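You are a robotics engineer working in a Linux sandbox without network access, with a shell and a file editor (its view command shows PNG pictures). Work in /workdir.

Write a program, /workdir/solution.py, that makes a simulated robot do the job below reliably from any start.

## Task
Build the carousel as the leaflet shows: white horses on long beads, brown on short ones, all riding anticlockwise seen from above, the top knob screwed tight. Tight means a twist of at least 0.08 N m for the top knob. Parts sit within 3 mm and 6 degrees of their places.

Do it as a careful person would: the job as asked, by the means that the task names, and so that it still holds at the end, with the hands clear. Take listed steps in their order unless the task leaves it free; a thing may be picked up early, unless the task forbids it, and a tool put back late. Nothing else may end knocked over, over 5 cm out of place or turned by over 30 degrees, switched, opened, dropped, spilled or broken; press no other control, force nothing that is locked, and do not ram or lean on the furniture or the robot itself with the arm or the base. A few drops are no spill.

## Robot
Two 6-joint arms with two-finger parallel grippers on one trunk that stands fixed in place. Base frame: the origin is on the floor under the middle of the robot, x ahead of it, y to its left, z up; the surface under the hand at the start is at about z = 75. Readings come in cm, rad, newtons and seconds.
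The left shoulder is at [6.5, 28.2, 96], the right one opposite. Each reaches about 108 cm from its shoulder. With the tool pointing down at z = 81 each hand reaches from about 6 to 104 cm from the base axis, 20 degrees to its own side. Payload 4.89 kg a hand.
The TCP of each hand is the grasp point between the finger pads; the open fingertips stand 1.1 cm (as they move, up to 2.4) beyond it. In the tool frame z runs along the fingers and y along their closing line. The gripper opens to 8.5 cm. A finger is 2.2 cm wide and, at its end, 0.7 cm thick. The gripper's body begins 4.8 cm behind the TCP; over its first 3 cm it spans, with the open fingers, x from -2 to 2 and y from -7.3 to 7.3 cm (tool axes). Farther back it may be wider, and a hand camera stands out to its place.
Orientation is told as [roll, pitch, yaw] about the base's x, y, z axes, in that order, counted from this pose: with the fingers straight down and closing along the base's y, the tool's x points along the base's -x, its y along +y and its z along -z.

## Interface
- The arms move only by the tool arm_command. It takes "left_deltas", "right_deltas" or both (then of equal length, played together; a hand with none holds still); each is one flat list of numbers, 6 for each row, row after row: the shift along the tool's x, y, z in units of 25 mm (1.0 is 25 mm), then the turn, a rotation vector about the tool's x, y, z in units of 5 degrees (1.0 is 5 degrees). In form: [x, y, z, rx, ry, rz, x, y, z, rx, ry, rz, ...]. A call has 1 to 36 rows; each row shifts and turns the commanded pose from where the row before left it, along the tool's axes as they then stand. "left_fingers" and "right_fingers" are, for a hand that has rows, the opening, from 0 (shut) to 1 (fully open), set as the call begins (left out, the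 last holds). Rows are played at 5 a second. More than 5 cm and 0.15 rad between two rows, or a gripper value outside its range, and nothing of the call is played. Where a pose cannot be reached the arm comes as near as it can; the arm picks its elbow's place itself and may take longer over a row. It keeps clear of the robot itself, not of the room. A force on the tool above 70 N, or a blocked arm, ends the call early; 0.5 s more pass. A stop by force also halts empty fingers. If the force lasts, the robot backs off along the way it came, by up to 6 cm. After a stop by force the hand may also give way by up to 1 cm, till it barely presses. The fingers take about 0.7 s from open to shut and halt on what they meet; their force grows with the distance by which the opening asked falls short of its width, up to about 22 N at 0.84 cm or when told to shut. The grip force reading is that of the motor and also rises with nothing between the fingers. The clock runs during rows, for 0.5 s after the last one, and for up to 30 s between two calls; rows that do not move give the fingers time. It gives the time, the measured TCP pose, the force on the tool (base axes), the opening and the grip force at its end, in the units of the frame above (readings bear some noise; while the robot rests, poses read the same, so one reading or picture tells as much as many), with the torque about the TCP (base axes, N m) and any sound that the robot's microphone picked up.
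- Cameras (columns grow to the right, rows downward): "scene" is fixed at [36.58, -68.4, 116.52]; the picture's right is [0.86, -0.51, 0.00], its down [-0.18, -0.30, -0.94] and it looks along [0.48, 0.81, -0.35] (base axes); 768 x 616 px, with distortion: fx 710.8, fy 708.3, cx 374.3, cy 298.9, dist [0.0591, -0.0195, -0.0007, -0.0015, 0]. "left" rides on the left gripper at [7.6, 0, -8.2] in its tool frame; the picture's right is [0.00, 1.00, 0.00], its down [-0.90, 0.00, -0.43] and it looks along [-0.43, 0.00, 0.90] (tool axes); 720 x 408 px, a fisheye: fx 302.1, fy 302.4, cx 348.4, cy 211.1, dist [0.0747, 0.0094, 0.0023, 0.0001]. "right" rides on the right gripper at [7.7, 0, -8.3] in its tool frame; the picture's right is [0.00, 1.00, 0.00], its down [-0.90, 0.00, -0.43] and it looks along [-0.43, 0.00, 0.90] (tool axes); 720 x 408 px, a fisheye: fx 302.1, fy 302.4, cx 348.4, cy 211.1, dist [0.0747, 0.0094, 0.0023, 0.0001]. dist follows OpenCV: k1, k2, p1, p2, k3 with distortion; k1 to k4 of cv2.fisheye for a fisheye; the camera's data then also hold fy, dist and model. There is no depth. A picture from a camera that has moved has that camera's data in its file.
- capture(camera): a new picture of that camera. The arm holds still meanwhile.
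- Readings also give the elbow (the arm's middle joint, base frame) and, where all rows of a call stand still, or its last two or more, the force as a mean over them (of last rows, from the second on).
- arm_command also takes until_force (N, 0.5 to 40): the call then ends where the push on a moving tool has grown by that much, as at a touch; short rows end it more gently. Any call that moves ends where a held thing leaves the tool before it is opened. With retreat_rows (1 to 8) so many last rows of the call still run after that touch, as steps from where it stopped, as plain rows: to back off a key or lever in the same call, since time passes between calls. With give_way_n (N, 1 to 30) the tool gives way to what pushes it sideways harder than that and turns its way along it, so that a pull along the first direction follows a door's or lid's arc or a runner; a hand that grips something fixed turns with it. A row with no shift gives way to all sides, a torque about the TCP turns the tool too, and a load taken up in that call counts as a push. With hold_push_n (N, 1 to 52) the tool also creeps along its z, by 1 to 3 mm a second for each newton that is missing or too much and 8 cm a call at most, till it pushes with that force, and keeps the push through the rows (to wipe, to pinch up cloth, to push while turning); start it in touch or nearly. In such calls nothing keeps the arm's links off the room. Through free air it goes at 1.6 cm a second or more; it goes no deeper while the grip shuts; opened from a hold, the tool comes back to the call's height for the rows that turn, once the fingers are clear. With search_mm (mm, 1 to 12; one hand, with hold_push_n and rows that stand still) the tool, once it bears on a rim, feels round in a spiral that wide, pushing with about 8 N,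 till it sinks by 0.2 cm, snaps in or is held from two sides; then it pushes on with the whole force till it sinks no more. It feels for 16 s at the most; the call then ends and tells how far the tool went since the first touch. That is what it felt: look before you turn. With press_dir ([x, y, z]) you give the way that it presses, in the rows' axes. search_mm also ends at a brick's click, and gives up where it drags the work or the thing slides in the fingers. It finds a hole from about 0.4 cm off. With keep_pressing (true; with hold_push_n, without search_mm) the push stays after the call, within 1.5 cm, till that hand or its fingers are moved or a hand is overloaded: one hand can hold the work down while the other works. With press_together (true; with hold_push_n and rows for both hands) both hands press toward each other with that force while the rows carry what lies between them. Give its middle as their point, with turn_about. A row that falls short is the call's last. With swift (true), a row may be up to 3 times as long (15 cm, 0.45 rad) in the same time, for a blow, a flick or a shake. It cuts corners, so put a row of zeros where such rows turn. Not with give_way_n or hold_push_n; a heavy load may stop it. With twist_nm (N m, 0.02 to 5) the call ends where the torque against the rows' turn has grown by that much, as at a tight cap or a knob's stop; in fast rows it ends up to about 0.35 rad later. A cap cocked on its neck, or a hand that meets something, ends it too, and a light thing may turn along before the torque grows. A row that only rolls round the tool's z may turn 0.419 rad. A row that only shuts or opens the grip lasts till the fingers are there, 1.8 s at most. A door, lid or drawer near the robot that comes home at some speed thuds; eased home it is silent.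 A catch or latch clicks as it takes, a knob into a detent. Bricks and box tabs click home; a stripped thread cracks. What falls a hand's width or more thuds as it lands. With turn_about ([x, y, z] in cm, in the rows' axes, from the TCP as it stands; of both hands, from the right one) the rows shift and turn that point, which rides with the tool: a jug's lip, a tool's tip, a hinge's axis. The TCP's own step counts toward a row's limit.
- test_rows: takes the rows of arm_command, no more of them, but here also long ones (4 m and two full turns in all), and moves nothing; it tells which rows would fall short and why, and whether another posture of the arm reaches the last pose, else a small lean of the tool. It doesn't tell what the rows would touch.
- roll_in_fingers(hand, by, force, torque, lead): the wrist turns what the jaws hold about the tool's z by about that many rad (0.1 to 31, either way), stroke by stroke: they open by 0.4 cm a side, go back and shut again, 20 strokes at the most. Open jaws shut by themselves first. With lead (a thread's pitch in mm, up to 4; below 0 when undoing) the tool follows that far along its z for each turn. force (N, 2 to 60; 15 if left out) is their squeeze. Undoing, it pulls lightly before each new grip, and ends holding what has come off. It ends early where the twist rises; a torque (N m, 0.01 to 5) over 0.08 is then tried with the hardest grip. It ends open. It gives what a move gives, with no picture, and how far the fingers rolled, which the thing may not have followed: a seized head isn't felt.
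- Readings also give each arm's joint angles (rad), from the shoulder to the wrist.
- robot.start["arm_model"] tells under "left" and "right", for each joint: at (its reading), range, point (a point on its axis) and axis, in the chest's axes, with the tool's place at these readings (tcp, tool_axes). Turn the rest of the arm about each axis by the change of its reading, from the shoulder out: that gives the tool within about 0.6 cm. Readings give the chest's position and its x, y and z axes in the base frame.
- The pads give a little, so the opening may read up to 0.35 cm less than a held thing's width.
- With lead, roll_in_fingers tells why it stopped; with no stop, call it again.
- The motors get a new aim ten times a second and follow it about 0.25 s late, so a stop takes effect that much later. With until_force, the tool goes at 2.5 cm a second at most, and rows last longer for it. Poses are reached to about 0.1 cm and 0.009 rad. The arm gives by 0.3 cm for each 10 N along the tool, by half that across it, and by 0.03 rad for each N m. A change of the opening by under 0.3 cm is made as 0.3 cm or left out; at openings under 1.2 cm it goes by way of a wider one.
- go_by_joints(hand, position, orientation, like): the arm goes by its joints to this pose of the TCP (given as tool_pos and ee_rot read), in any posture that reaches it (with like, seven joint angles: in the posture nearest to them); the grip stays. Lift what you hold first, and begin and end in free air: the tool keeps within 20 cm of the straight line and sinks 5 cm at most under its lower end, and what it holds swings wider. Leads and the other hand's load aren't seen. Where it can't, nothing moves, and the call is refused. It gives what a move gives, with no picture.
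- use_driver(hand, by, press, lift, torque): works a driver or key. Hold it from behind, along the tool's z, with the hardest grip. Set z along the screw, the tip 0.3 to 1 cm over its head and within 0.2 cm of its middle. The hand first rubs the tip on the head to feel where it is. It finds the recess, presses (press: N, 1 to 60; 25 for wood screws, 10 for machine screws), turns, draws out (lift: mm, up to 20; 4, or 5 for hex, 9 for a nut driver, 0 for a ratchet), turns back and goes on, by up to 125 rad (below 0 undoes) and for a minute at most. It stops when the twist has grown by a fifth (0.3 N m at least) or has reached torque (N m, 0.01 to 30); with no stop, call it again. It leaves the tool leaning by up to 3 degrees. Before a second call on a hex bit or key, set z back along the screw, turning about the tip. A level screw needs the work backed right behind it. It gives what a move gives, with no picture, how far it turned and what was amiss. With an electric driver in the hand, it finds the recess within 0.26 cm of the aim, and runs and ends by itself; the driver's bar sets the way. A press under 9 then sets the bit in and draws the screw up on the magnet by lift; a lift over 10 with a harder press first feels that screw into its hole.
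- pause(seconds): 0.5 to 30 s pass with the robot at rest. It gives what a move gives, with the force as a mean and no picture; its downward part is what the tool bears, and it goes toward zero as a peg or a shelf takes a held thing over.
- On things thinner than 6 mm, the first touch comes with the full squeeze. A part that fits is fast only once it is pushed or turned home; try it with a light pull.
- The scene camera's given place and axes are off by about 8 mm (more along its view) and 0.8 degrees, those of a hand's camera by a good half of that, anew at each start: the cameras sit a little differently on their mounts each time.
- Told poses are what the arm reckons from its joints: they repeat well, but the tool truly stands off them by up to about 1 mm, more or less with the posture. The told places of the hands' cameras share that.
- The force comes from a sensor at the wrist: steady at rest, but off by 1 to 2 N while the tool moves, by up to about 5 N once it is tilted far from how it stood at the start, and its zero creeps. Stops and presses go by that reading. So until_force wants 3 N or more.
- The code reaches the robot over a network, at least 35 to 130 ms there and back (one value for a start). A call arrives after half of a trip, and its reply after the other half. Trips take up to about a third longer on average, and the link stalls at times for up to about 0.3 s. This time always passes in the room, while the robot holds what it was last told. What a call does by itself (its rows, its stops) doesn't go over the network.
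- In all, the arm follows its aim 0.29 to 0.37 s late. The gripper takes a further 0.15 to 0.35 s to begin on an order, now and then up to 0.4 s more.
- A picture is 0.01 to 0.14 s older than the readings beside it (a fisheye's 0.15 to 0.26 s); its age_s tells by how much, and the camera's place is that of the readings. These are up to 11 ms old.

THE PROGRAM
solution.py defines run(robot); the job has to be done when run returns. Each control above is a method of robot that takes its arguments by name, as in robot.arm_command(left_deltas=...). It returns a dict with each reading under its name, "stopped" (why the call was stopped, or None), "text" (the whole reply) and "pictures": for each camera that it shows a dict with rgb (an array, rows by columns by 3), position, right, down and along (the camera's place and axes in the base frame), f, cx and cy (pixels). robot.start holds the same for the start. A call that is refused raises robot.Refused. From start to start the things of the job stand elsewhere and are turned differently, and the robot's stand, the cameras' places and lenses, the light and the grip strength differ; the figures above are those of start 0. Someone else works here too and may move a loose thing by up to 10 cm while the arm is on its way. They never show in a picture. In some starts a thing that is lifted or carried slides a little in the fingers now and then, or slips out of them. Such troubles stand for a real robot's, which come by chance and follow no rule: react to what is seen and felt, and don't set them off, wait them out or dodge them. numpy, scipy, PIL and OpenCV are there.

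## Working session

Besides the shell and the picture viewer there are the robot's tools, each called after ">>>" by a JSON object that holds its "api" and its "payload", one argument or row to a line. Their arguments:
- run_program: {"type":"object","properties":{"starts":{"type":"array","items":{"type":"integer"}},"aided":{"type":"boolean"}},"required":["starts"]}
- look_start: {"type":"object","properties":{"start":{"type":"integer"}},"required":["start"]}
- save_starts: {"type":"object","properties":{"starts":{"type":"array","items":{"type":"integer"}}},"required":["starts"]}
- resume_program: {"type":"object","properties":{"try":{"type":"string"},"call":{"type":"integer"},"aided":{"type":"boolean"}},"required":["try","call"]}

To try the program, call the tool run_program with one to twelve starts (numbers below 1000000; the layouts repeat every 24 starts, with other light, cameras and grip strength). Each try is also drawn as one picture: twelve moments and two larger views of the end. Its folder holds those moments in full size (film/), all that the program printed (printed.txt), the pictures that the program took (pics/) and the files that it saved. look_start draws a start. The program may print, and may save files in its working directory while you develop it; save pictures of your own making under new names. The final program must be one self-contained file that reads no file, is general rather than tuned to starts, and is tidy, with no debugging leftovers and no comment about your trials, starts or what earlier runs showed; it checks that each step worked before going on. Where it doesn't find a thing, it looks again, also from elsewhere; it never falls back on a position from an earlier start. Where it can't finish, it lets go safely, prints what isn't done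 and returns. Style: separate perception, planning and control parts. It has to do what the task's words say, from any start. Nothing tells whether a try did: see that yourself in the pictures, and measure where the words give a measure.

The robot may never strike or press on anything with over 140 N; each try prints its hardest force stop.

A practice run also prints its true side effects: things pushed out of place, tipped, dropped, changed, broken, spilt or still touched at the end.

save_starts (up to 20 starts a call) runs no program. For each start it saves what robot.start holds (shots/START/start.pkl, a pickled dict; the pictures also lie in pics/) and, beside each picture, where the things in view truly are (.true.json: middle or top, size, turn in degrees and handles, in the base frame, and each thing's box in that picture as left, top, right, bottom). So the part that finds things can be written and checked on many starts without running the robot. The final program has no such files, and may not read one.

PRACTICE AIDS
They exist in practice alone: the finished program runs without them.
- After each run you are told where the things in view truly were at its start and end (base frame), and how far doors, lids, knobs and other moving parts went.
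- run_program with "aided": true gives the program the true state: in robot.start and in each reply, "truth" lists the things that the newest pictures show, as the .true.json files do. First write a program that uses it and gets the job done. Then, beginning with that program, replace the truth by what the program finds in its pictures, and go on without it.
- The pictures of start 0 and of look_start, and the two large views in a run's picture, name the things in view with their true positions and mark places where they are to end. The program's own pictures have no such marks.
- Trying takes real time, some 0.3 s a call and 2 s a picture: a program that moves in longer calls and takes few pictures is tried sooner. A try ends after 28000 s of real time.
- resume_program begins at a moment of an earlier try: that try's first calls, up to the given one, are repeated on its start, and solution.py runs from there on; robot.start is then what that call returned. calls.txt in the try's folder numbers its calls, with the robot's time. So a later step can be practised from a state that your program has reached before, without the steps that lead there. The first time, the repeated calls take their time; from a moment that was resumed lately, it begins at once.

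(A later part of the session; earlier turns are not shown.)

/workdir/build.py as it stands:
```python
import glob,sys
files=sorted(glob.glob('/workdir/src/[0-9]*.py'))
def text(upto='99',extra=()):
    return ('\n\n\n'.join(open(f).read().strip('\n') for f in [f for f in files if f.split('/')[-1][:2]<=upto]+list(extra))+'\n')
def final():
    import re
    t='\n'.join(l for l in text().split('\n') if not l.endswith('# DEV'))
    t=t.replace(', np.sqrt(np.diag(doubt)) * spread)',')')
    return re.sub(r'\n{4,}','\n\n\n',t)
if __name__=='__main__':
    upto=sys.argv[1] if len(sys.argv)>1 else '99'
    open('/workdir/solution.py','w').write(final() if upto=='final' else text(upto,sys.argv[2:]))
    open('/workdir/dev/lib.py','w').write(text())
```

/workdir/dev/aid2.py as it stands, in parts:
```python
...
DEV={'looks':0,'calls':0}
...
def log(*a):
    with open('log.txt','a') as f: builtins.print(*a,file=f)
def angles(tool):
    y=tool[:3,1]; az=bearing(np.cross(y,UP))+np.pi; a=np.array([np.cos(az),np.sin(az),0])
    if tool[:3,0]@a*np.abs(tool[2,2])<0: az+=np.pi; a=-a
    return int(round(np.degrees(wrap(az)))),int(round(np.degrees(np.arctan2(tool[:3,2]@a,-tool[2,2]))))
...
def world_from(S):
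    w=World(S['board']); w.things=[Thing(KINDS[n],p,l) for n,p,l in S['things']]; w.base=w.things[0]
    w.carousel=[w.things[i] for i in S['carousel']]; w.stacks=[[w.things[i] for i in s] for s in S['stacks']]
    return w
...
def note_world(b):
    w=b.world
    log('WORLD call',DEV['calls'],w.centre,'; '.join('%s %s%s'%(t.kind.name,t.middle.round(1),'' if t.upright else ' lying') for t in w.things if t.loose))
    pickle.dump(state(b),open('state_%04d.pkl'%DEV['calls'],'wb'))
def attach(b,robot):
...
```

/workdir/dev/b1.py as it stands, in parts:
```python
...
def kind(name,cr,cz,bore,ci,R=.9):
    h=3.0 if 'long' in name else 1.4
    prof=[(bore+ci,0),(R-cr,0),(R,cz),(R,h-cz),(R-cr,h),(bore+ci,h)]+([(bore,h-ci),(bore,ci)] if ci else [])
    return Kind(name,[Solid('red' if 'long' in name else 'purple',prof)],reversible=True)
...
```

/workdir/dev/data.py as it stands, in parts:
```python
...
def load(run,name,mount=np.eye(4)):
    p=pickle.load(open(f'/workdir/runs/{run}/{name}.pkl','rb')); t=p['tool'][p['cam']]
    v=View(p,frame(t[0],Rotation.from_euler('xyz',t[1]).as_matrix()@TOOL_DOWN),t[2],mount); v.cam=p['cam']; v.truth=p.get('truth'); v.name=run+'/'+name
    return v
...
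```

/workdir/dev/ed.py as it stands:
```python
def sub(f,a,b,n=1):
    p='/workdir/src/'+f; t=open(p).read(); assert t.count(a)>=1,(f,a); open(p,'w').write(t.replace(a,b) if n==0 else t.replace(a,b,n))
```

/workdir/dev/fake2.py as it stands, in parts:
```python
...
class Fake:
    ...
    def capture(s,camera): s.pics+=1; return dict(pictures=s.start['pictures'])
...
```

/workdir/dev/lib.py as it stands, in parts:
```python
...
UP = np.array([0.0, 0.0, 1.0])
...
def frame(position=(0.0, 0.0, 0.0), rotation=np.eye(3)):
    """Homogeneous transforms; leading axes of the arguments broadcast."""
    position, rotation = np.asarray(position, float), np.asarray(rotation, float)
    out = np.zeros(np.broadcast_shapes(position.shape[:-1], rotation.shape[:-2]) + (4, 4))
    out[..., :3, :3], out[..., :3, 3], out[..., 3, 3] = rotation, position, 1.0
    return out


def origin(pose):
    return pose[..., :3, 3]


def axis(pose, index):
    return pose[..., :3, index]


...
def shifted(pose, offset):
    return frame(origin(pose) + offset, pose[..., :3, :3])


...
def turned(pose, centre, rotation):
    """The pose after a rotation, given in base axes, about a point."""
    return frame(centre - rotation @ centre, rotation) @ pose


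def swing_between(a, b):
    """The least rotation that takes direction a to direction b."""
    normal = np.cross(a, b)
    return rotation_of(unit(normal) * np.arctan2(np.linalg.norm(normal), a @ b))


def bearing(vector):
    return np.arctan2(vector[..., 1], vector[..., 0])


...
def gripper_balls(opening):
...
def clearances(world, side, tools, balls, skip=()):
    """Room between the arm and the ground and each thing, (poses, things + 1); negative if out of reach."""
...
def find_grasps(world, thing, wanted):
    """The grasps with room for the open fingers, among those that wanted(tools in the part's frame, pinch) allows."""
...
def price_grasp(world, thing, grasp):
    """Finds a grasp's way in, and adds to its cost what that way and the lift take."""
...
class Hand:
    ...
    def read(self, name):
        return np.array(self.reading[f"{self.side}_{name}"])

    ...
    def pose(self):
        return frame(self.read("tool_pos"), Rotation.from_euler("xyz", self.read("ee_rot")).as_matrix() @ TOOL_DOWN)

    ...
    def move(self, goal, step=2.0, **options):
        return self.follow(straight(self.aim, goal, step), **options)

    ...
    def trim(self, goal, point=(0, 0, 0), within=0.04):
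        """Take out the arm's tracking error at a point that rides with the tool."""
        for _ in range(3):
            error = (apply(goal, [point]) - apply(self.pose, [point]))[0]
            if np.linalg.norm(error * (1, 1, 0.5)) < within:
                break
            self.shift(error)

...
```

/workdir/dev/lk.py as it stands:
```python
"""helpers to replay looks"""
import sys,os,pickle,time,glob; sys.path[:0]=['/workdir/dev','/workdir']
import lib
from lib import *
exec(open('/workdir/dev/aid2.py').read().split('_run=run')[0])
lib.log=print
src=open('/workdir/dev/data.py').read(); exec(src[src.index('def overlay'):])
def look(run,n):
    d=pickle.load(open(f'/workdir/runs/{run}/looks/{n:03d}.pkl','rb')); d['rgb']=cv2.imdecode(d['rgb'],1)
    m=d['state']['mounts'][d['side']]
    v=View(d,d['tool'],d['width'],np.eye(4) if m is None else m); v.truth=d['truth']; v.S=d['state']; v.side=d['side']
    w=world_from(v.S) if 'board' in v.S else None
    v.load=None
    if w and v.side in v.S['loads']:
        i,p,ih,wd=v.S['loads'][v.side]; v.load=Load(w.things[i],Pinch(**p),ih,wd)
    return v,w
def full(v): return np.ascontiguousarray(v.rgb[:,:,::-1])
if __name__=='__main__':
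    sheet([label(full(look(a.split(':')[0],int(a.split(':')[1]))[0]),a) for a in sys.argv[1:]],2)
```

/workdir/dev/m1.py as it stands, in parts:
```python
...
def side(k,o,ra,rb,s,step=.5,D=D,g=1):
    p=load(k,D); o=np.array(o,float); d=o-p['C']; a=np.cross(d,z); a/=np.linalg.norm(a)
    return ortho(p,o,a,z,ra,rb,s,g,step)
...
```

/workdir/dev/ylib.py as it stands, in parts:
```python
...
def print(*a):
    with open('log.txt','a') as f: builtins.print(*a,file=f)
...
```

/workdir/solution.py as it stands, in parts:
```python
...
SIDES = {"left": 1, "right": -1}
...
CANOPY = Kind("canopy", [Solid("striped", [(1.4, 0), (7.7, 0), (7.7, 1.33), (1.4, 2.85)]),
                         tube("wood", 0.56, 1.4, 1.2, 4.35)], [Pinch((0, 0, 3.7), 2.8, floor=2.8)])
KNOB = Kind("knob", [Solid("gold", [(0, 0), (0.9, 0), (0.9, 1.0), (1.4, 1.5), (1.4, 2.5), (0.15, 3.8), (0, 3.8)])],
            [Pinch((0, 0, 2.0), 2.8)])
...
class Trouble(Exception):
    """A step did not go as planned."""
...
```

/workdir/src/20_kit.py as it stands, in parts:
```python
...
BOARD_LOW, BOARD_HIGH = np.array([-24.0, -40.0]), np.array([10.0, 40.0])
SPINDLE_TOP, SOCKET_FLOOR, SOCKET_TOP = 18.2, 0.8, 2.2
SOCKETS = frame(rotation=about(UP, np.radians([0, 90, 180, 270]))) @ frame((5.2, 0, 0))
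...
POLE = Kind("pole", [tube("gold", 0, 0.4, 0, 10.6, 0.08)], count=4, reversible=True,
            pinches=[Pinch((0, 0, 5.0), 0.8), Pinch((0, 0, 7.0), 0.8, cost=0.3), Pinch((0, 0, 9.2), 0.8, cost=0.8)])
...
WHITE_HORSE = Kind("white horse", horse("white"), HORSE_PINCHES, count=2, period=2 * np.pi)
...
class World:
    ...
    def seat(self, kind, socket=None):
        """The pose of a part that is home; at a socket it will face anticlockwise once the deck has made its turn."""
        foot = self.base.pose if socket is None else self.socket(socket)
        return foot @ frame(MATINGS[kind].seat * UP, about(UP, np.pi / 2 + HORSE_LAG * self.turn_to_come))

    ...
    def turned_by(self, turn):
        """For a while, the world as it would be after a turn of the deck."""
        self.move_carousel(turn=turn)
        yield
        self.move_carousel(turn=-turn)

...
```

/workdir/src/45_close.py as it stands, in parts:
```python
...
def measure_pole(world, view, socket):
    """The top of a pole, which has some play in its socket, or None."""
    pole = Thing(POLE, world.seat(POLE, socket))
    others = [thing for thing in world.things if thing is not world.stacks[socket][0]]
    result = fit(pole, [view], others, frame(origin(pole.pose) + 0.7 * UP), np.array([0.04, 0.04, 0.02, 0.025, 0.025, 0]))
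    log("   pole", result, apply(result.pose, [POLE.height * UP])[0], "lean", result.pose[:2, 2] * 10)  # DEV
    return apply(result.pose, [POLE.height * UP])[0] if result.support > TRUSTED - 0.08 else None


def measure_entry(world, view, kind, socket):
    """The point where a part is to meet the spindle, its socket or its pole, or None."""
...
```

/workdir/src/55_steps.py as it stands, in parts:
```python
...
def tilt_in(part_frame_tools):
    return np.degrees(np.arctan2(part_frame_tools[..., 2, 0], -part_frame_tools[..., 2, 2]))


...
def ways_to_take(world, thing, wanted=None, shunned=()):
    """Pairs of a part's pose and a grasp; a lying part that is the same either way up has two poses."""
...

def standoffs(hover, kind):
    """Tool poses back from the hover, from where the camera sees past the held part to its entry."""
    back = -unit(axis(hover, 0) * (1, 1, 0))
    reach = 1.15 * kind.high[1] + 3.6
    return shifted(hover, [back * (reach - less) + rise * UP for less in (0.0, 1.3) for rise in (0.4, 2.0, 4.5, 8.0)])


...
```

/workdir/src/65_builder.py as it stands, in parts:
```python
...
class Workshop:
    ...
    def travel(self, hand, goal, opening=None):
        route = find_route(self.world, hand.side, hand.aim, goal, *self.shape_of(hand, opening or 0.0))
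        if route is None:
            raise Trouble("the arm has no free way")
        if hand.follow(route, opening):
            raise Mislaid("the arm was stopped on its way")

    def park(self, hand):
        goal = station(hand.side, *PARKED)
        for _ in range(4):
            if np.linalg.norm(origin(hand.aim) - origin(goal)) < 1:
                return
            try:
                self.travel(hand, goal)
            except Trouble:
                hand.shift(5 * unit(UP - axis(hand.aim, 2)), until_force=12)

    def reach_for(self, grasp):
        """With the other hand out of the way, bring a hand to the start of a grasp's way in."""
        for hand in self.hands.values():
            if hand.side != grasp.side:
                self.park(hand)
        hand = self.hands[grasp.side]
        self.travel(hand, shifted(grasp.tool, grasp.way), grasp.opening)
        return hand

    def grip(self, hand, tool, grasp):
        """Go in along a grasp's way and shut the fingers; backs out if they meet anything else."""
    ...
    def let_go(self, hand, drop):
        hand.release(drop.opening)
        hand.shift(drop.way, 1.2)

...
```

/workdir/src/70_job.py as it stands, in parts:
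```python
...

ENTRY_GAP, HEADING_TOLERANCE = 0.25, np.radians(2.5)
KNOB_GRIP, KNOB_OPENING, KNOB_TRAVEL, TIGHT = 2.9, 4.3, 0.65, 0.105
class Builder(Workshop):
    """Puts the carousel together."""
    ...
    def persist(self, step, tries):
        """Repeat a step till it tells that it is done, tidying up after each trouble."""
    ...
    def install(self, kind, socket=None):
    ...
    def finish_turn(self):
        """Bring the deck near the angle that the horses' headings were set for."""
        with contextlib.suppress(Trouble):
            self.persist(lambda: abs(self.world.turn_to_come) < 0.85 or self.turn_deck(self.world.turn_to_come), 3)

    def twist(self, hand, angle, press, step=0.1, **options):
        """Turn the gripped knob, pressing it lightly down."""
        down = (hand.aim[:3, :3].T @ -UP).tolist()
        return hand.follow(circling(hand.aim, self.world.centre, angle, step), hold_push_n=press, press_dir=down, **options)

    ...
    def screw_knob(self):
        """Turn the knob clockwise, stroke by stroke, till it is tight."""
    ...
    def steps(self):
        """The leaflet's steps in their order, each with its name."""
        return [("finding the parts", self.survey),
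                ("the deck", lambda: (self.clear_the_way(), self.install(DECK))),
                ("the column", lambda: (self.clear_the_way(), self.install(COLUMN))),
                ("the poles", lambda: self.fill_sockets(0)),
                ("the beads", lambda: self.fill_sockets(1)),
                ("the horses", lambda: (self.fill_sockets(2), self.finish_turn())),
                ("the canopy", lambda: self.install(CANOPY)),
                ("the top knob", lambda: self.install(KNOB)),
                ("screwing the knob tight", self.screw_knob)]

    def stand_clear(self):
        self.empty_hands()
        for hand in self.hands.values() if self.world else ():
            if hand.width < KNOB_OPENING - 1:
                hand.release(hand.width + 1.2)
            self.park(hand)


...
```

```bash
cd /workdir/dev; cp -r ../src ../src_old3; cat > /tmp/e.py <<'E'
from ed import sub
sub('55_steps.py','''def standoffs(hover, kind):''','''def plan_righting(world, socket):
    """A grasp of a pole's top, and a pose near it from which the camera sees how the pole leans; or None."""
    pole = world.stacks[socket][0]
    grasps = find_grasps(world, pole, lambda tools, pinch: (pinch is POLE.pinches[-1]) & (tilt_in(tools) > 25))
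    for grasp in sorted(grasps, key=lambda grasp: grasp.cost):
        places = standoffs(shifted(grasp.tool, 2.5 * UP), POLE)
        places = places[clearances(world, grasp.side, places, gripper_balls(grasp.opening)).min(1) > 0.5]
        if len(places) and price_grasp(world, pole, grasp) < np.inf:
            return grasp, places[0]
    return None


def standoffs(hover, kind):''')
sub('65_builder.py','''    def reach_for(self, grasp):
        """With the other hand out of the way, bring a hand to the start of a grasp's way in."""''','''    def reach_for(self, grasp, place=None):
        """With the other hand out of the way, bring a hand to a place, or to the start of a grasp's way in."""''')
sub('65_builder.py','''self.travel(hand, shifted(grasp.tool, grasp.way), grasp.opening)''','''self.travel(hand, shifted(grasp.tool, grasp.way) if place is None else place, grasp.opening)''')
sub('70_job.py','''    def twist(self, hand''','''    def right_pole(self, socket):
        """Look at a pole, and set it upright by its top if it leans; tells whether it was left alone."""
        plan = plan_righting(self.world, socket)
        if plan is None:
            return True
        grasp, before = plan[0], origin(self.world.socket(socket))
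        hand = self.reach_for(*plan)
        top = measure_entry(self.world, hand.look(), WHITE_HORSE, socket)
        pivot = origin(self.world.seat(POLE, socket)) + POLE_PIVOT * UP
        log("RIGHT", socket, grasp.side, angles(grasp.tool), f"cost {grasp.cost:.1f}", None if top is None else top - pivot)  # DEV
        if top is None or np.linalg.norm((top - pivot)[:2]) < LEAN_TOLERANCE:
            return True
        upright = shifted(grasp.tool, origin(self.world.socket(socket)) - before)
        leaning = turned(upright, pivot, swing_between(UP, top - pivot))
        self.travel(hand, shifted(leaning, grasp.way))
        self.grip(hand, leaning, grasp)
        hand.move(upright, 0.15)
        hand.trim(upright, within=0.08)
        self.let_go(hand, grasp)
        return False

    def right_poles(self):
        for socket in range(len(SOCKETS)):
            with contextlib.suppress(Trouble):
                self.persist(lambda: self.right_pole(socket), 3)

    def twist(self, hand''')
sub('70_job.py','''ENTRY_GAP, HEADING_TOLERANCE = 0.25, np.radians(2.5)''','''ENTRY_GAP, LEAN_TOLERANCE, HEADING_TOLERANCE = 0.25, 0.3, np.radians(2.5)''')
sub('70_job.py','''self.finish_turn())),''','''self.finish_turn(), self.right_poles())),''')
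sub('20_kit.py','''SPINDLE_TOP, SOCKET_FLOOR, SOCKET_TOP = 18.2, 0.8, 2.2''','''SPINDLE_TOP, SOCKET_FLOOR, SOCKET_TOP, POLE_PIVOT = 18.2, 0.8, 2.2, 0.7''')
sub('45_close.py','''frame(origin(pole.pose) + 0.7 * UP), np.array([0.04, 0.04, 0.02, 0.025, 0.025, 0]))''','''frame(origin(pole.pose) + POLE_PIVOT * UP), np.array([0.04, 0.04, 0.02, 0.03, 0.03, 0]))''')
sub('70_job.py','''        for _ in range(4):
            free = hand.read("force")
''','''        if hand.pose[2, 3] < home[2, 3] + 0.15:
            return True
        for _ in range(4):
            free = hand.read("force")
''')
E
PYTHONPATH=. python /tmp/e.py; cd ..; python build.py 99 dev/aid2.py; cd dev; cat > q2.py <<'E'
from lk import *
lib.log=lambda *a:None
for run,st in (('015_start68',606),('015_start70',455),('015_start49',577),('015_start55',483)):
    w=world_from(pickle.load(open(f'/workdir/runs/{run}/state_{st:04d}.pkl','rb')))
    print(run,w.centre,[len(s) for s in w.stacks],[t.kind.name for t in w.things if t.loose])
    for turn in (0,0.4,0.8,1.2):
      with w.turned_by(turn):
        out=[]
        for k in range(4):
            t=time.time(); p=plan_righting(w,k)
            out.append('%4.0f: '%np.degrees(bearing(axis(w.socket(k),0)))+('NONE' if p is None else '%s %s c%.1f o%.1f'%(p[0].side[0],angles(p[0].tool),p[0].cost,p[0].opening))+' %.1fs'%(time.time()-t))
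        print('   ',' | '.join(out))
E
OMP_NUM_THREADS=1 python q2.py
```

```text
015_start68 [84.95  4.45 75.9 ] [3, 3, 3, 3] ['canopy', 'knob']
    -116: r (-12, 38) c1.3 o2.3 0.2s |  -26: r (72, 38) c1.2 o2.3 0.2s |   64: l (-36, 38) c1.2 o2.3 0.2s |  154: r (48, 30) c1.0 o2.3 0.2s
     -93: r (0, 45) c1.2 o2.3 0.2s |   -3: r (84, 45) c1.7 o2.3 0.2s |   87: r (-12, 38) c1.3 o2.3 0.2s |  177: l (-36, 30) c1.0 o2.3 0.2s
     -70: r (36, 45) c1.2 o2.3 0.2s |   20: l (-84, 30) c1.3 o2.3 0.2s |  110: l (12, 38) c1.2 o2.3 0.2s | -160: l (-36, 30) c1.0 o2.3 0.2s
     -47: r (48, 45) c1.3 o2.3 0.2s |   43: l (-60, 30) c1.1 o2.3 0.2s |  133: l (24, 30) c1.3 o2.3 0.2s | -137: l (0, 30) c1.0 o2.3 0.2s
015_start70 [89.94 -0.55 75.9 ] [3, 3, 3, 3] ['canopy', 'knob']
    -116: r (-12, 45) c1.2 o2.3 0.1s |  -26: r (72, 45) c1.4 o2.3 0.1s |   64: l (-36, 38) c1.2 o2.3 0.1s |  154: r (36, 30) c1.0 o2.3 0.1s
     -93: l (0, 45) c1.2 o2.3 0.1s |   -3: r (84, 45) c2.3 o2.3 0.1s |   87: r (-12, 38) c1.3 o2.3 0.1s |  177: l (-36, 30) c1.0 o2.3 0.1s
     -71: r (36, 45) c1.2 o2.3 0.1s |   19: l (-72, 45) c1.6 o2.3 0.1s |  109: l (12, 38) c1.2 o2.3 0.1s | -161: l (-48, 30) c1.0 o2.3 0.1s
     -48: r (48, 38) c1.3 o2.3 0.1s |   42: l (-60, 38) c1.1 o2.3 0.1s |  132: r (36, 38) c1.2 o2.3 0.1s | -138: l (0, 30) c1.0 o2.3 0.1s
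015_start49 [84.76 -0.64 75.9 ] [3, 3, 3, 3] ['canopy', 'knob']
    -136: l (-36, 38) c1.2 o2.3 0.1s |  -46: r (60, 30) c1.1 o2.3 0.1s |   44: l (-48, 38) c1.3 o2.3 0.1s |  134: l (12, 30) c1.0 o2.3 0.1s
    -113: r (-12, 38) c1.2 o2.3 0.1s |  -23: r (84, 38) c1.2 o2.3 0.1s |   67: l (-36, 30) c1.2 o2.3 0.1s |  157: r (48, 30) c1.0 o2.3 0.1s
     -90: l (12, 38) c1.3 o2.3 0.1s |    0: l (-84, 45) c1.7 o2.3 0.1s |   90: r (-12, 30) c1.2 o2.3 0.1s | -180: l (-48, 30) c1.0 o2.3 0.1s
     -67: r (36, 45) c1.2 o2.3 0.1s |   23: l (-84, 38) c1.2 o2.3 0.1s |  113: l (12, 30) c1.2 o2.3 0.1s | -157: l (-48, 30) c1.0 o2.3 0.1s
015_start55 [84.8  -5.59 75.9 ] [3, 3, 3, 3] ['canopy', 'knob']
     -45: r (48, 38) c1.3 o2.3 0.1s |   45: l (-60, 30) c1.1 o2.3 0.1s |  135: r (36, 38) c1.2 o2.3 0.1s | -135: r (-12, 30) c1.0 o2.3 0.1s
     -22: r (72, 38) c1.4 o2.3 0.1s |   68: l (-36, 38) c1.0 o2.3 0.1s |  158: r (60, 30) c1.3 o2.3 0.1s | -112: r (36, 30) c1.0 o2.3 0.1s
       1: r (96, 45) c1.9 o2.3 0.1s |   91: l (-36, 30) c1.0 o2.3 0.1s | -179: r (84, 30) c1.3 o2.3 0.1s |  -89: r (36, 30) c1.0 o2.3 0.2s
      24: l (-72, 38) c1.3 o2.3 0.2s |  114: r (0, 30) c1.0 o2.3 0.2s | -156: l (-48, 45) c1.3 o2.3 0.2s |  -66: r (36, 38) c1.0 o2.3 0.2s
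```

```bash
cd /workdir/dev; cat > /tmp/e.py <<'E'
from ed import sub
sub('55_steps.py','def plan_righting(world, socket):','def plan_righting(world, socket, shunned=()):')
sub('55_steps.py','''    grasps = find_grasps(world, pole, lambda tools, pinch: (pinch is POLE.pinches[-1]) & (tilt_in(tools) > 25))
    for grasp in sorted(grasps, key=lambda grasp: grasp.cost):
''','''    ways = ways_to_take(world, pole, lambda tools, pinch: (pinch is POLE.pinches[-1]) & (tilt_in(tools) > 25), shunned)
    for grasp in sorted((grasp for _, grasp in ways), key=lambda grasp: grasp.cost):
''')
sub('70_job.py','plan_righting(self.world, socket)','plan_righting(self.world, socket, self.shunned)')
sub('70_job.py','''        if top is None or np.linalg.norm((top - pivot)[:2]) < LEAN_TOLERANCE:
''','''        if top is None:
            self.shunned.append(grasp.tool)
            raise Trouble("a pole's top isn't to be seen")
        if np.linalg.norm((top - pivot)[:2]) < LEAN_TOLERANCE:
''')
E
PYTHONPATH=. python /tmp/e.py; cat > resume.py <<'E'
import glob
def horses(T):
    if isinstance(T,dict): T=T['things']
    D=[t for t in T or [] if 'deck' in t['name']]
    if not D: return ''
    c=np.array(D[0]['centre'][:2]); y=D[0]['yaw']-45; out=[]
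    for k in range(4):
        a=np.radians(y+90*k); r=np.array([np.cos(a),np.sin(a)]); tg=np.array([-r[1],r[0]]); s=c+5.2*r; o={}
        for t in T:
            p=np.array(t['centre'][:2])
            if np.linalg.norm(p-s)<1 and t['centre'][2]<86:
                if 'pole' in t['name']: o[0]='P%+.0f%+.0f/t%d'%(10*(p-s)@r,10*(p-s)@tg,t.get('tilt',0))
                if 'horse' in t['name']: o[2]='H%+d'%round((t['yaw']-y-90*k-90+180)%360-180)
        out.append('%-14s'%' '.join(o[i] for i in sorted(o)))
    B=[t for t in T if 'base' in t['name']]
    return 'deck %d %s |'%(D[0]['yaw'],c)+'|'.join(out)+(' base y%d t%d'%(B[0]['yaw'],B[0].get('tilt',0)) if B else '')
def restore(robot):
    clock=robot.start['clock']; best=None
    for f in glob.glob('/workdir/runs/0[1-9][5-9]_*/state_*.pkl')+glob.glob('/workdir/runs/0[2-9][0-4]_*/state_*.pkl'):
        n=int(f[-8:-4]); c=os.path.dirname(f)+'/calls.txt'
        if not os.path.exists(c): continue
        L=[l.split() for l in open(c) if l.split() and l.split()[0]==str(n)]
        if L and (best is None or abs(float(L[0][1])-clock)<best[0]):
            S=pickle.load(open(f,'rb'))
            if all(np.linalg.norm(origin(S['aims'][s])-robot.start[s+'_tool_pos'])<0.6 for s in SIDES): best=(abs(float(L[0][1])-clock),f,S)
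    log('RESUME',clock,best[:2]); S=best[2]
    b=Builder(robot); attach(b,robot); b.world=world_from(S)
    for s,h in b.hands.items(): h.mount,h.aim=S['mounts'][s],S['aims'][s]
    return b
_show=show
def show(h,poses,options):
    _show(h,poses,options)
    s=horses(h.reading.get('truth'))
    if DEV.get('watch'): s=horses(DEV['robot'].capture(camera='scene').get('truth'))
    if s!=DEV.get('last'): log('TRUE',s)
    DEV['last']=s
def run(robot):
    try:
        DEV['robot']=robot
        b=restore(robot); exec(open('/workdir/dev/exp.py').read(),globals(),dict(b=b,robot=robot))
        b.stand_clear()
    except Exception: log(traceback.format_exc()); print('CRASH')
E
cat > exp.py <<'E'
b.right_poles(); note_world(b)
b.install(CANOPY); note_world(b)
DEV['watch']=1
b.install(KNOB); note_world(b)
b.screw_knob()
E
cd ..; python build.py 99 dev/aid2.py dev/resume.py; python -c "
import ast;ast.parse(open('solution.py').read())"; sed -n 1,60p dev/fake2.py
```

```text
"""logic dry run: kinematics only, perception stubbed"""
import sys,pickle,os,time; sys.path[:0]=['/workdir/dev','/workdir']
import numpy as np, p1, lib as S
exec(open('/workdir/dev/aid2.py').read(),S.__dict__)
class Fake:
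    class Refused(Exception): pass
    def __init__(s,i):
        s.start=pickle.load(open(f'/workdir/shots/{i}/start.pkl','rb')); s.r=dict(s.start); s.r['text']=''; s.r['stopped']=None; s.want=0; s.turn=0; s.r['clock']=0; s.pics=0
        s.P={h:S.Hand(s,h).pose for h in S.SIDES}
    def arm_command(s,**k):
        for h in S.SIDES:
            for r in np.reshape(k.get(h+'_deltas',[]),(-1,6)):
                assert np.linalg.norm(r[:3])*2.5<=5 and np.radians(np.linalg.norm(r[3:])*5)<=.15,r
                s.P[h]=s.P[h]@S.frame(r[:3]*2.5,S.rotation_of(np.radians(r[3:]*5))); s.r['clock']=round(s.r['clock']+.2,1)
                if S.joints_for(h,s.P[h])[1]<-.01: print('OUT OF REACH',h,s.P[h][:3,3],S.joints_for(h,s.P[h])[0])
                if 'hold_push_n' in k: s.turn+=np.radians(np.linalg.norm(r[3:])*5)
            s.r[h+'_tool_pos']=list(s.P[h][:3,3]); s.r[h+'_ee_rot']=list(S.Rotation.from_matrix(s.P[h][:3,:3]@S.TOOL_DOWN).as_euler('xyz'))
            if h+'_fingers' in k: s.r[h+'_grip_width']=k[h+'_fingers']*8.5 or s.want; s.r['clock']+=1
            s.r[h+'_torque']=[0,0,.17*(s.turn>38 and s.r[h+'_grip_width']<3)]
        s.r['clock']+=.6
        return dict(s.r)
    def pause(s,**k): s.r['clock']+=.6; return dict(s.r)
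    def capture(s,camera): s.pics+=1; return dict(pictures=s.start['pictures'])
pinch=S.Hand.pinch
def p2(h,w): F.want=w; return pinch(h,w)
S.Hand.pinch=p2; S.keep=lambda *a:None
S.find_mount=lambda v:np.eye(4); S.find_board=lambda v:p1.sim(N); S.find_leaflet=S.find_parts=S.find_deck_again=lambda *a:None
S.examine=lambda w,t,v:t.pose; S.strayed=lambda *a:[]; S.measure_held=lambda v,k,p,i:i
S.measure_spindle=lambda w,v:w.centre+S.SPINDLE_TOP*S.UP; S.measure_deck=lambda w,v,doubt=0:w.deck.pose
S.measure_pole=lambda w,v,s:S.origin(w.socket(s))+13.6*S.UP; S.measure_seated=lambda w,v,t:S.Fit(t.pose,.8,100)
for N in map(int,sys.argv[1].split(',')):
    os.makedirs(f'/tmp/dry{N}',exist_ok=True); os.chdir(f'/tmp/dry{N}'); os.system('rm -f log.txt'); F=Fake(N); t=time.time(); S.DEV['calls']=0
    S.run(F); L=open('log.txt').read()
    print(N,'clock %.0f calls %d pics %d cpu %.0f'%(F.r['clock'],S.DEV['calls'],F.pics,time.time()-t),{k:L.count(k) for k in('FETCH','DRAG','ASIDE')},[l for l in L.split('\n') if l.startswith('TROUBLE')],L[L.find('Traceback'):] if 'Traceback' in L else '',flush=True)
```

>>> {"api": "resume_program", "payload": {
  "try": "015_start49",
  "call": 577,
  "aided": true
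}}

```text
start 49: the program ran to its end; ended at 1638 s after 341 calls; force stops 0; side effects: none; picture: runs/016_start49/film.png
truly, at the start (base frame, cm): carousel deck middle [86.5, 27.0, 77.6], turned -90.0 degrees; centre column middle [64.6, 14.3, 80.1], turned 176.0 degrees; striped canopy middle [86.5, -28.0, 78.1], turned -90.0 degrees; carousel pole middle [74.0, 24.5, 81.2], turned -90.0 degrees; long bead middle [92.6, -16.6, 77.4], turned 76.0 degrees; carousel horse middle [66.3, -7.0, 78.7], turned 37.0 degrees; carousel pole middle [74.0, 19.5, 81.2], turned -90.0 degrees; short bead middle [66.3, -1.4, 76.6], turned 136.0 degrees; carousel horse middle [86.1, -15.2, 78.7], turned 29.0 degrees; carousel pole middle [74.0, 14.5, 81.2], turned -90.0 degrees; long bead middle [74.0, -25.5, 77.4], turned -90.0 degrees; carousel horse middle [67.1, 8.1, 78.7], turned -34.0 degrees; carousel pole middle [74.0, 9.5, 81.2], turned -90.0 degrees; short bead middle [97.6, -10.5, 75.7], turned -68.0 degrees; carousel horse middle [91.8, 11.5, 78.7], turned -109.0 degrees; top knob middle [64.7, -29.8, 77.3], turned -100.0 degrees
truly, at the end (base frame, cm): carousel deck middle [84.8, -0.5, 79.8], turned 78.0 degrees; centre column middle [84.8, -0.5, 85.7], turned 175.0 degrees; striped canopy middle [84.9, -0.5, 90.9], turned -80.0 degrees; carousel pole middle [89.2, 2.3, 84.2], turned 111.0 degrees; long bead middle [89.2, 2.3, 81.8], turned -118.0 degrees; carousel horse middle [80.5, -3.4, 84.6], turned -55.0 degrees; carousel pole middle [87.7, -4.9, 84.2], turned -124.0 degrees; carousel horse middle [87.7, -4.8, 83.0], turned 36.0 degrees; carousel pole middle [80.5, -3.3, 84.2], turned 171.0 degrees; long bead middle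 [80.4, -3.3, 81.8], turned -92.0 degrees; carousel horse middle [89.1, 2.4, 84.6], turned 125.0 degrees; carousel pole middle [82.0, 3.8, 84.2], turned 164.0 degrees; short bead middle [87.7, -4.8, 81.0], turned 50.0 degrees; carousel horse middle [81.8, 3.8, 83.0], turned -146.0 degrees; top knob middle [84.9, -0.5, 95.1], turned -145.0 degrees
```

```bash
cd /workdir; ls -t runs | head -3
```

```text
016_start49
015_start68
015_start49
```

```bash
cd /workdir; grep -v "^      \.\|   deck\|   pole\|LOOK\|stroke" runs/016_start49/log.txt | cut -c1-150 | head -70; grep -c . runs/016_start49/log.txt
```

```text
RESUME 1173.5 (0.0, '/workdir/runs/015_start49/state_0577.pkl')
TRUE deck 89 [84.9 -0.6] |P-0+0/t0 H+2  |P+0+1/t0 H+1  |P+0-1/t1 H+2  |P-0-3/t3 H+2  
RIGHT 0 left (-36, 38) cost 1.2 [-0.09  0.08  9.9 ]
RIGHT 1 right (60, 30) cost 1.1 None
TROUBLE Trouble a pole's top isn't to be seen
RIGHT 1 right (72, 30) cost 1.1 None
TROUBLE Trouble a pole's top isn't to be seen
RIGHT 1 right (60, 50) cost 1.2 [-0.45 -0.32  9.89]
TRUE deck 89 [84.9 -0.6] |P-0+0/t0 H+1  |P-0+0/t0 H+0  |P-0-1/t0 H+2  |P-0+0/t0 H+2  
TRUE deck 89 [84.9 -0.6] |P-0+0/t0 H+1  |P-0+0/t0 H+0  |P-0-1/t0 H+2  |P-0+0/t0 H+3  
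RIGHT 2 left (-48, 38) cost 1.3 [ 0.04 -0.06  9.9 ]
RIGHT 3 left (12, 30) cost 1.0 [-0.07 -0.05  9.9 ]
WORLD call 28 [84.72 -0.59 75.9 ] canopy [ 84.1 -32.9  78.1]; knob [ 64.8 -29.7  77.3] lying
FETCH canopy [ 84.12 -32.95  78.08] right (-24, 30) w 2.8 open 4.3 cost 0.5 [-1.06  0.47  4.35]
   examine canopy [sup 0.73 n 126] [-0.   -0.01  0.08]
   near knob [sup 0.00 n 0]
TRUE deck 89 [84.9 -0.6] |P-0+0/t0 H+1  |P-0+0/t0 H+0  |P+0-1/t0 H+2  |P-0+0/t0 H+3  
LINE UP canopy None (-3, 30) cost 0.7 open 4.1 [-1.16  0.08  4.35] 8
   held canopy [sup 0.72 n 116] [0.04 0.08 0.13] [ 0.35 -0.04  0.01]
   spindle [sup 0.58 n 56] [84.94 -0.46 94.1 ]
   peck [ 0. -0.  0.] depth 1.87 [-0.03 -0.07 -1.87]
TRUE deck 89 [84.9 -0.6] |P-0+0/t0 H+1  |P-0+0/t0 H+0  |P+0-1/t0 H+2  |P+0-1/t0 H+3  
TRUE deck 89 [84.9 -0.6] |P-0+0/t0 H+1  |P-0+0/t0 H+0  |P+0-1/t0 H+2  |P-0+0/t0 H+3  
TRUE deck 89 [84.9 -0.6] |P-0+0/t0 H+1  |P-0+0/t0 H+0  |P+0-1/t0 H+2  |P+0-1/t0 H+3  
   home [-0.09 -0.07  0.21]
   seated canopy [sup 0.86 n 111] [-0.05 -0.07  0.19] [ 0.08  0.11 -0.  ]
WORLD call 54 [84.94 -0.46 75.9 ] knob [ 64.8 -29.7  77.3] lying
FETCH knob [ 64.81 -29.68  77.29] right (79, -30) w 2.8 open 4.3 cost 0.8 [0.22 1.14 4.35]
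   examine knob [sup 0.75 n 85] [ 0.14 -0.07 -0.03]
LINE UP knob None (38, 60) cost 0.6 open 4.2 [-1.76 -1.4   3.9 ] 8
TRUE deck 89 [84.9 -0.6] |P-0+0/t0 H+1  |P-0+0/t0 H+0  |P+0-1/t0 H+2  |P+0-1/t0 H+3   base y-91 t0
   held knob [sup 0.77 n 70] [-0.01 -0.01 -0.06] [0.71 0.44 0.  ]
   spindle [sup 0.72 n 120] [84.91 -0.55 94.18]
TRUE deck 89 [84.9 -0.5] |P-1-1/t0 H+1  |P-0+0/t0 H+0  |P+0-1/t0 H+2  |P+0-1/t0 H+3   base y-90 t0
   peck [0. 0. 0.] depth 0.41 [ 0.05  0.11 -0.41]
   seated knob [sup 0.80 n 72] [ 0.05  0.15 -0.08] [-0.44  0.21  0.  ]
WORLD call 75 [84.91 -0.55 75.9 ] 
   spindle [sup 0.80 n 136] [84.9  -0.48 94.24]
TRUE deck 89 [84.9 -0.6] |P-0+0/t0 H+1  |P+0-1/t0 H+0  |P-0-1/t0 H+2  |P-0+0/t0 H+3   base y-91 t0
TRUE deck 89 [84.9 -0.6] |P-0+0/t0 H+1  |P+0-1/t0 H+0  |P-0-1/t0 H+1  |P-0+0/t0 H+2   base y-91 t0
TRUE deck 89 [84.9 -0.6] |P-0+0/t0 H+1  |P+0-1/t0 H+0  |P-0-1/t0 H+1  |P-1-1/t0 H+2   base y-91 t0
TRUE deck 89 [84.9 -0.6] |P-0+0/t0 H+1  |P+1+0/t0 H+0  |P-0-1/t0 H+1  |P-1-1/t0 H+2   base y-91 t0
TRUE deck 89 [84.8 -0.6] |P+0-1/t0 H+1  |P+0-1/t0 H+0  |P-1-1/t0 H+1  |P-0+0/t0 H+2   base y-91 t0
TRUE deck 89 [84.9 -0.6] |P-0+0/t0 H+1  |P+1+0/t0 H+0  |P-0-1/t0 H+1  |P-0-1/t0 H+2   base y-91 t0
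TRUE deck 89 [84.9 -0.6] |P-0+0/t0 H+1  |P+0-1/t0 H+0  |P-0-1/t0 H+1  |P-0-1/t0 H+2   base y-91 t0
TRUE deck 89 [84.8 -0.6] |P+0-1/t0 H+1  |P+0-1/t0 H+0  |P-1-1/t0 H+1  |P+0-1/t0 H+2   base y-91 t0
TRUE deck 89 [84.9 -0.6] |P-0+0/t0 H+1  |P+1+0/t0 H+0  |P-0-1/t0 H+1  |P-0-1/t0 H+2   base y-91 t0
TRUE deck 89 [84.9 -0.6] |P-0+0/t0 H+1  |P+1+0/t0 H+0  |P-0-1/t0 H+1  |P-1-1/t0 H+2   base y-91 t0
TRUE deck 89 [84.9 -0.6] |P-0+0/t0 H+1  |P+0-1/t0 H+0  |P-0-1/t0 H+1  |P-1-1/t0 H+2   base y-91 t0
TRUE deck 89 [84.9 -0.6] |P-0+0/t0 H+1  |P+0-1/t0 H+0  |P-0-1/t0 H+1  |P-0-1/t0 H+2   base y-91 t0
TRUE deck 89 [84.8 -0.6] |P+0-1/t0 H+1  |P-0-1/t0 H+0  |P-1-1/t0 H+1  |P+0-1/t0 H+2   base y-91 t0
TRUE deck 89 [84.9 -0.5] |P-1-1/t0 H+1  |P+0+1/t0 H+0  |P+0-1/t0 H+1  |P-0-1/t0 H+2   base y-91 t0
TRUE deck 89 [84.9 -0.6] |P-0+0/t0 H+1  |P+0-1/t0 H+0  |P-0-1/t0 H+1  |P-1-1/t0 H+2   base y-91 t0
TRUE deck 89 [84.9 -0.6] |P-0+0/t0 H+1  |P+0-1/t0 H+0  |P-0-1/t0 H+1  |P-0-1/t0 H+2   base y-91 t0
TRUE deck 88 [84.9 -0.6] |P+0+0/t0 H+2  |P+0+0/t0 H+1  |P-0-0/t0 H+2  |P-0-0/t0 H+3   base y-91 t0
TRUE deck 88 [84.9 -0.6] |P+0+0/t0 H+2  |P+0+0/t0 H+1  |P+0-1/t0 H+2  |P-0-0/t0 H+3   base y-91 t0
TRUE deck 88 [84.9 -0.6] |P+0+0/t0 H+1  |P+0+0/t0 H+0  |P+0-1/t0 H+2  |P-0-0/t0 H+3   base y-91 t0
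TRUE deck 88 [84.8 -0.6] |P+0+0/t0 H+1  |P-0-0/t0 H+0  |P-0-0/t0 H+2  |P+0+0/t0 H+3   base y-91 t0
TRUE deck 88 [84.8 -0.6] |P+1-0/t0 H+1  |P-0-0/t0 H+0  |P-0-0/t0 H+2  |P+0+0/t0 H+3   base y-91 t0
TRUE deck 88 [84.8 -0.5] |P-0-0/t0 H+1  |P-1+0/t0 H+0  |P-0-0/t0 H+2  |P+0+0/t0 H+3   base y-91 t0
TRUE deck 88 [84.9 -0.6] |P+0+0/t0 H+1  |P+0+0/t0 H+0  |P+0-1/t0 H+2  |P-0-0/t0 H+3   base y-91 t0
TRUE deck 88 [84.8 -0.6] |P+1-0/t0 H+1  |P-0-0/t0 H+0  |P-0-0/t0 H+2  |P+0+0/t0 H+3   base y-91 t0
TRUE deck 88 [84.8 -0.6] |P+1-0/t0 H+1  |P-0-0/t0 H+0  |P-0-0/t0 H+2  |P+0+0/t0 H+3   base y-92 t0
TRUE deck 88 [84.9 -0.5] |P-0-0/t0 H+1  |P-0+1/t0 H+0  |P+1-0/t0 H+2  |P+0-1/t0 H+3   base y-91 t0
TRUE deck 88 [84.9 -0.5] |P-0-0/t0 H+1  |P-0+1/t0 H+0  |P+0-1/t0 H+2  |P+0-1/t0 H+3   base y-91 t0
TRUE deck 88 [84.9 -0.5] |P-0-0/t0 H+1  |P-0+1/t0 H+0  |P+1-0/t0 H+2  |P+0-1/t0 H+3   base y-91 t0
TRUE deck 88 [84.8 -0.5] |P-0-0/t0 H+1  |P-1+0/t0 H+0  |P+0+0/t0 H+2  |P+1-0/t0 H+3   base y-92 t0
TRUE deck 88 [84.8 -0.6] |P+0-1/t0 H+1  |P-0-0/t0 H+0  |P-0-0/t0 H+1  |P-0-0/t0 H+2   base y-92 t0
TRUE deck 88 [84.8 -0.6] |P+1-0/t0 H+1  |P+0-1/t0 H+0  |P-1-1/t0 H+1  |P+0+0/t0 H+2   base y-92 t0
TRUE deck 88 [84.8 -0.6] |P+0-1/t0 H+1  |P-0-0/t0 H+0  |P-0-0/t0 H+1  |P+0+0/t0 H+2   base y-92 t0
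304
```

```bash
cd /workdir; tail -62 runs/016_start49/log.txt | cut -c1-170; cd dev; python lk.py 016_start49:0 016_start49:1 016_start49:2 016_start49:3 016_start49:4 016_start49:5
```

```text
   stroke height 96.26 press 1.8 [-0.15, -0.03, 0.1] False
      .159 r t 1529.7 n 1 [84.89 -0.47 96.13] e [-0.01  0.02 -0.02] F [ 0.2 -0.5 -1.2] 0.07 w 4.33 right_fin  
      .160 r t 1534.2 n 18 [84.9  -0.41 96.26] e [0.   0.07 0.  ] F [-0.4  3.  -0.1] -0.09 w 4.33   
      .161 r t 1536.5 n 1 [84.9  -0.42 96.23] e [ 0.    0.01 -0.03] F [-1.3  2.2  0. ] -0.09 w 2.75 right_fin  
      .162 r t 1539.0 n 8 [84.91 -0.43 96.22] e [-0.02  0.02 -0.04] F [1.1 2.  0. ] -0.16 w 2.75 hold_push,press_dir,twist_nm  
      .163 r t 1542.3 n 8 [84.93 -0.48 96.2 ] e [-0.01 -0.03 -0.02] F [-0.2 -0.1  2.8] -0.03 w 2.75 hold_push,press_dir,twist_nm  
TRUE deck 88 [84.8 -0.5] |P+0-1/t0 H+1  |P-0-0/t0 H+0  |P-0-0/t0 H+1  |P+0-1/t0 H+2   base y-92 t0
      .164 r t 1544.7 n 8 [84.9  -0.51 96.19] e [-0.02 -0.01 -0.01] F [-0.8 -1.9  1.9] 0.08 w 2.75 hold_push,press_dir,twist_nm  
   stroke height 96.22 press 1.9 [-0.16, -0.03, 0.08] False
      .165 r t 1546.2 n 1 [84.94 -0.43 96.09] e [ 0.04  0.08 -0.1 ] F [-0.4 -0.4 -0.5] 0.06 w 4.33 right_fin  
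TRUE deck 88 [84.8 -0.5] |P+0-1/t0 H+1  |P-0-0/t0 H+0  |P-0-0/t0 H+1  |P+1-0/t0 H+2   base y-92 t0
      .166 r t 1550.7 n 18 [84.87 -0.43 96.25] e [-0.03  0.05  0.03] F [-0.2  2.2  0.7] -0.07 w 4.33   
      .167 r t 1553.2 n 1 [84.88 -0.44 96.22] e [ 0.    0.01 -0.02] F [-1.2  2.6  0.7] -0.09 w 2.75 right_fin  
TRUE deck 88 [84.9 -0.5] |P-0-0/t0 H+1  |P+0+0/t0 H+0  |P+0-1/t0 H+1  |P+0-1/t0 H+2   base y-92 t0
      .168 r t 1555.6 n 8 [84.87 -0.45 96.22] e [-0.04 -0.01 -0.02] F [0.9 1.2 1.5] -0.15 w 2.75 hold_push,press_dir,twist_nm  
TRUE deck 88 [84.8 -0.5] |P+0-1/t0 H+1  |P-0-0/t0 H+0  |P-0-0/t0 H+1  |P+0-1/t0 H+2   base y-92 t0
      .169 r t 1558.1 n 8 [84.9  -0.48 96.2 ] e [ 0.   -0.04 -0.02] F [-0.1 -0.2  0.6] -0.04 w 2.75 hold_push,press_dir,twist_nm  
TRUE deck 87 [84.8 -0.5] |P+0-0/t0 H+2  |P-0+1/t0 H+1  |P-0+1/t0 H+2  |P+0-0/t0 H+3   base y-92 t0
      .170 r t 1560.6 n 8 [84.85 -0.48 96.2 ] e [-0.05  0.    0.  ] F [ 1.5 -2.4  1.8] 0.08 w 2.75 hold_push,press_dir,twist_nm  
   stroke height 96.20 press 2.7 [-0.15, -0.04, 0.08] False
      .171 r t 1562.1 n 1 [84.86 -0.49 96.  ] e [ 0.01 -0.01 -0.2 ] F [ 0.1  0.3 -0.7] 0.02 w 4.33 right_fin  
TRUE deck 87 [84.8 -0.5] |P-0-1/t0 H+2  |P-0+1/t0 H+1  |P-0+1/t0 H+2  |P+0-0/t0 H+3   base y-92 t0
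      .172 r t 1566.6 n 18 [84.9  -0.45 96.09] e [ 0.    0.03 -0.11] F [-0.5  2.2  0.5] -0.08 w 4.33   
      .173 r t 1568.9 n 1 [84.89 -0.46 96.09] e [-0.01  0.   -0.03] F [-1.3  1.9  0.8] -0.04 w 2.75 right_fin  
      .174 r t 1571.4 n 8 [84.9  -0.47 96.08] e [-0.01 -0.   -0.04] F [0.1 1.  1.7] -0.15 w 2.75 hold_push,press_dir,twist_nm  
      .175 r t 1573.9 n 8 [84.91 -0.5  96.06] e [ 0.   -0.02 -0.02] F [-0.3 -0.4  2.4] -0.03 w 2.75 hold_push,press_dir,twist_nm  
      .176 r t 1576.9 n 8 [84.9  -0.5  96.05] e [ 0.    0.   -0.01] F [-0.2 -2.4  2.2] 0.06 w 2.75 hold_push,press_dir,twist_nm  
   stroke height 96.16 press 2.5 [-0.15, -0.03, 0.06] False
      .177 r t 1579.2 n 1 [84.87 -0.51 96.07] e [-0.03 -0.01  0.02] F [-0.2 -0.2 -1.3] 0.06 w 4.33 right_fin  
      .178 r t 1583.8 n 18 [84.86 -0.48 96.1 ] e [-0.04  0.   -0.06] F [-1.   2.6  0.4] -0.12 w 4.33   
      .179 r t 1585.9 n 1 [84.86 -0.49 96.09] e [-0.01 -0.01 -0.03] F [-1.5  2.1  0.8] -0.09 w 2.75 right_fin  
      .180 r t 1588.3 n 8 [84.83 -0.48 96.08] e [-0.05 -0.02 -0.03] F [0.3 1.2 3.1] -0.18 w 2.75 hold_push,press_dir,twist_nm  
      .181 r t 1591.2 n 8 [84.85 -0.48 96.06] e [ 0.   -0.04 -0.02] F [-0.5  0.   2.3] -0.06 w 2.75 hold_push,press_dir,twist_nm  
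      .182 r t 1594.1 n 8 [84.85 -0.49 96.05] e [-0.01 -0.04 -0.01] F [ 0.5 -0.8  2.2] 0.06 w 2.75 hold_push,press_dir,twist_nm  
   stroke height 96.12 press 2.4 [-0.18, -0.06, 0.06] False
      .183 r t 1595.8 n 1 [84.87 -0.46 95.95] e [ 0.02  0.03 -0.1 ] F [-0.3 -0.3 -0.5] 0.08 w 4.33 right_fin  
      .184 r t 1600.2 n 18 [84.91 -0.43 96.06] e [ 0.01  0.05 -0.06] F [-0.7  1.9 -0.5] -0.09 w 4.33   
      .185 r t 1602.3 n 1 [84.88 -0.42 96.09] e [-0.03  0.03  0.01] F [-1.6  1.8  0.3] -0.1 w 2.75 right_fin  
TRUE deck 87 [84.9 -0.5] |P-1-0/t0 H+2  |P+0+1/t0 H+1  |P+0-0/t0 H+2  |P-0-1/t0 H+3   base y-92 t0
      .186 r t 1605.2 n 8 [84.87 -0.45 96.08] e [-0.06  0.01  0.  ] F [0.5 0.9 2.4] -0.01 w 2.75 hold_push,press_dir,twist_nm  
TRUE deck 83 [84.8 -0.5] |P-1-1/t0 H+1  |P-1+1/t0 H+0  |P+0-0/t0 H+2  |P+0-0/t0 H+3   base y-96 t0
   stroke height 96.11 press 1.5 [-0.18, -0.06, 0.06] True
      .187 r t 1606.7 n 1 [84.86 -0.46 95.97] e [-0.01 -0.01 -0.11] F [-1.9  1.5 -0.6] -0.18 w 4.33 right_fin  
TRUE deck 83 [84.8 -0.5] |P-1-1/t0 H+1  |P-1+1/t0 H+0  |P+0-0/t0 H+2  |P+1-1/t0 H+3   base y-96 t0
      .188 r t 1608.4 n 4 [84.89 -0.47 96.03] e [-0.01  0.01 -0.08] F [-0.9  2.  -0.2] -0.13 w 4.33   
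      .189 r t 1610.9 n 1 [84.91 -0.48 96.07] e [ 0.02 -0.   -0.  ] F [-1.2  1.1 -0.3] -0.09 w 2.75 right_fin  
TRUE deck 83 [84.8 -0.5] |P-1-1/t0 H+1  |P-1+1/t0 H+0  |P+0-0/t0 H+1  |P+1-1/t0 H+3   base y-97 t0
      .190 r t 1612.6 n 4 [84.91 -0.47 96.05] e [ 0.01  0.01 -0.02] F [-0.7  0.3  2.4] 0.08 w 2.73 hold_push,press_dir  
TRUE deck 82 [84.8 -0.5] |P-1+0/t0 H+2  |P+0+1/t0 H+1  |P+0-1/t0 H+2  |P+0-1/t0 H+3   base y-97 t0
      .192 r t 1615.0 n 2 [84.89 -0.48 96.05] e [-0.02 -0.01  0.  ] F [-0.6  0.4  2.7] 0.18 w 2.75 hold_push,press_dir  
TRUE deck 82 [84.8 -0.5] |P-1+0/t0 H+1  |P+0+1/t0 H+0  |P+0-1/t0 H+2  |P+0-1/t0 H+3   base y-97 t0
      .194 r t 1617.4 n 2 [84.87 -0.48 96.04] e [-0.02 -0.   -0.01] F [-0.5  0.3  2.4] 0.21 w 2.75 hold_push,press_dir  
TRUE deck 81 [84.8 -0.5] |P-0-0/t0 H+1  |P+0+0/t0 H+0  |P+0+0/t0 H+2  |P+0-1/t0 H+3   base y-99 t0
      .196 r t 1619.8 n 2 [84.94 -0.48 96.04] e [ 0.07 -0.    0.  ] F [-1.   0.8  2.2] 0.13 w 2.75 hold_push,press_dir  
TRUE deck 79 [84.8 -0.5] |P+0-1/t0 H+1  |P-1-1/t0 H+0  |P-0-0/t0 H+1  |P+1-1/t0 H+2   base y-101 t0
      .198 r t 1622.4 n 1 [84.92 -0.46 95.98] e [-0.02  0.02 -0.06] F [-0.4  0.9 -0.1] -0.05 w 4.33 right_fin  
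TRUE deck 78 [84.8 -0.5] |P+0-0/t0 H+2  |P-1+0/t0 H+1  |P-1+0/t0 H+2  |P+1+0/t0 H+3   base y-101 t0
   TWIST [0.08 0.07 0.18 0.14 0.21 0.16 0.13 0.08] [-0.06 -0.05 -0.06 -0.06 -0.06 -0.07] 0.21
      .205 r t 1630.3 n 2 [84.91 -0.48 99.92] e [-0.03 -0.   -0.11] F [-1.2  0.9 -0.7] -0.04 w 4.33   
      .206 l t 1631.8 n 1 [ 53.01  39.07 107.93] e [ 0.02  0.04 -0.02] F [ 0.4 -0.3 -0.1] -0.02 w 3.57 left_fing  
      .207 r t 1637.8 n 25 [ 52.83 -38.81 108.05] e [-0.17  0.19  0.05] F [-0.7  1.3  0.2] -0.08 w 4.33   
TRUE deck 78 [84.8 -0.5] |P+0-0/t0 H+2  |P-1+0/t0 H+1  |P-1+0/t0 H+2  |P+1+0/t0 H+3  
```

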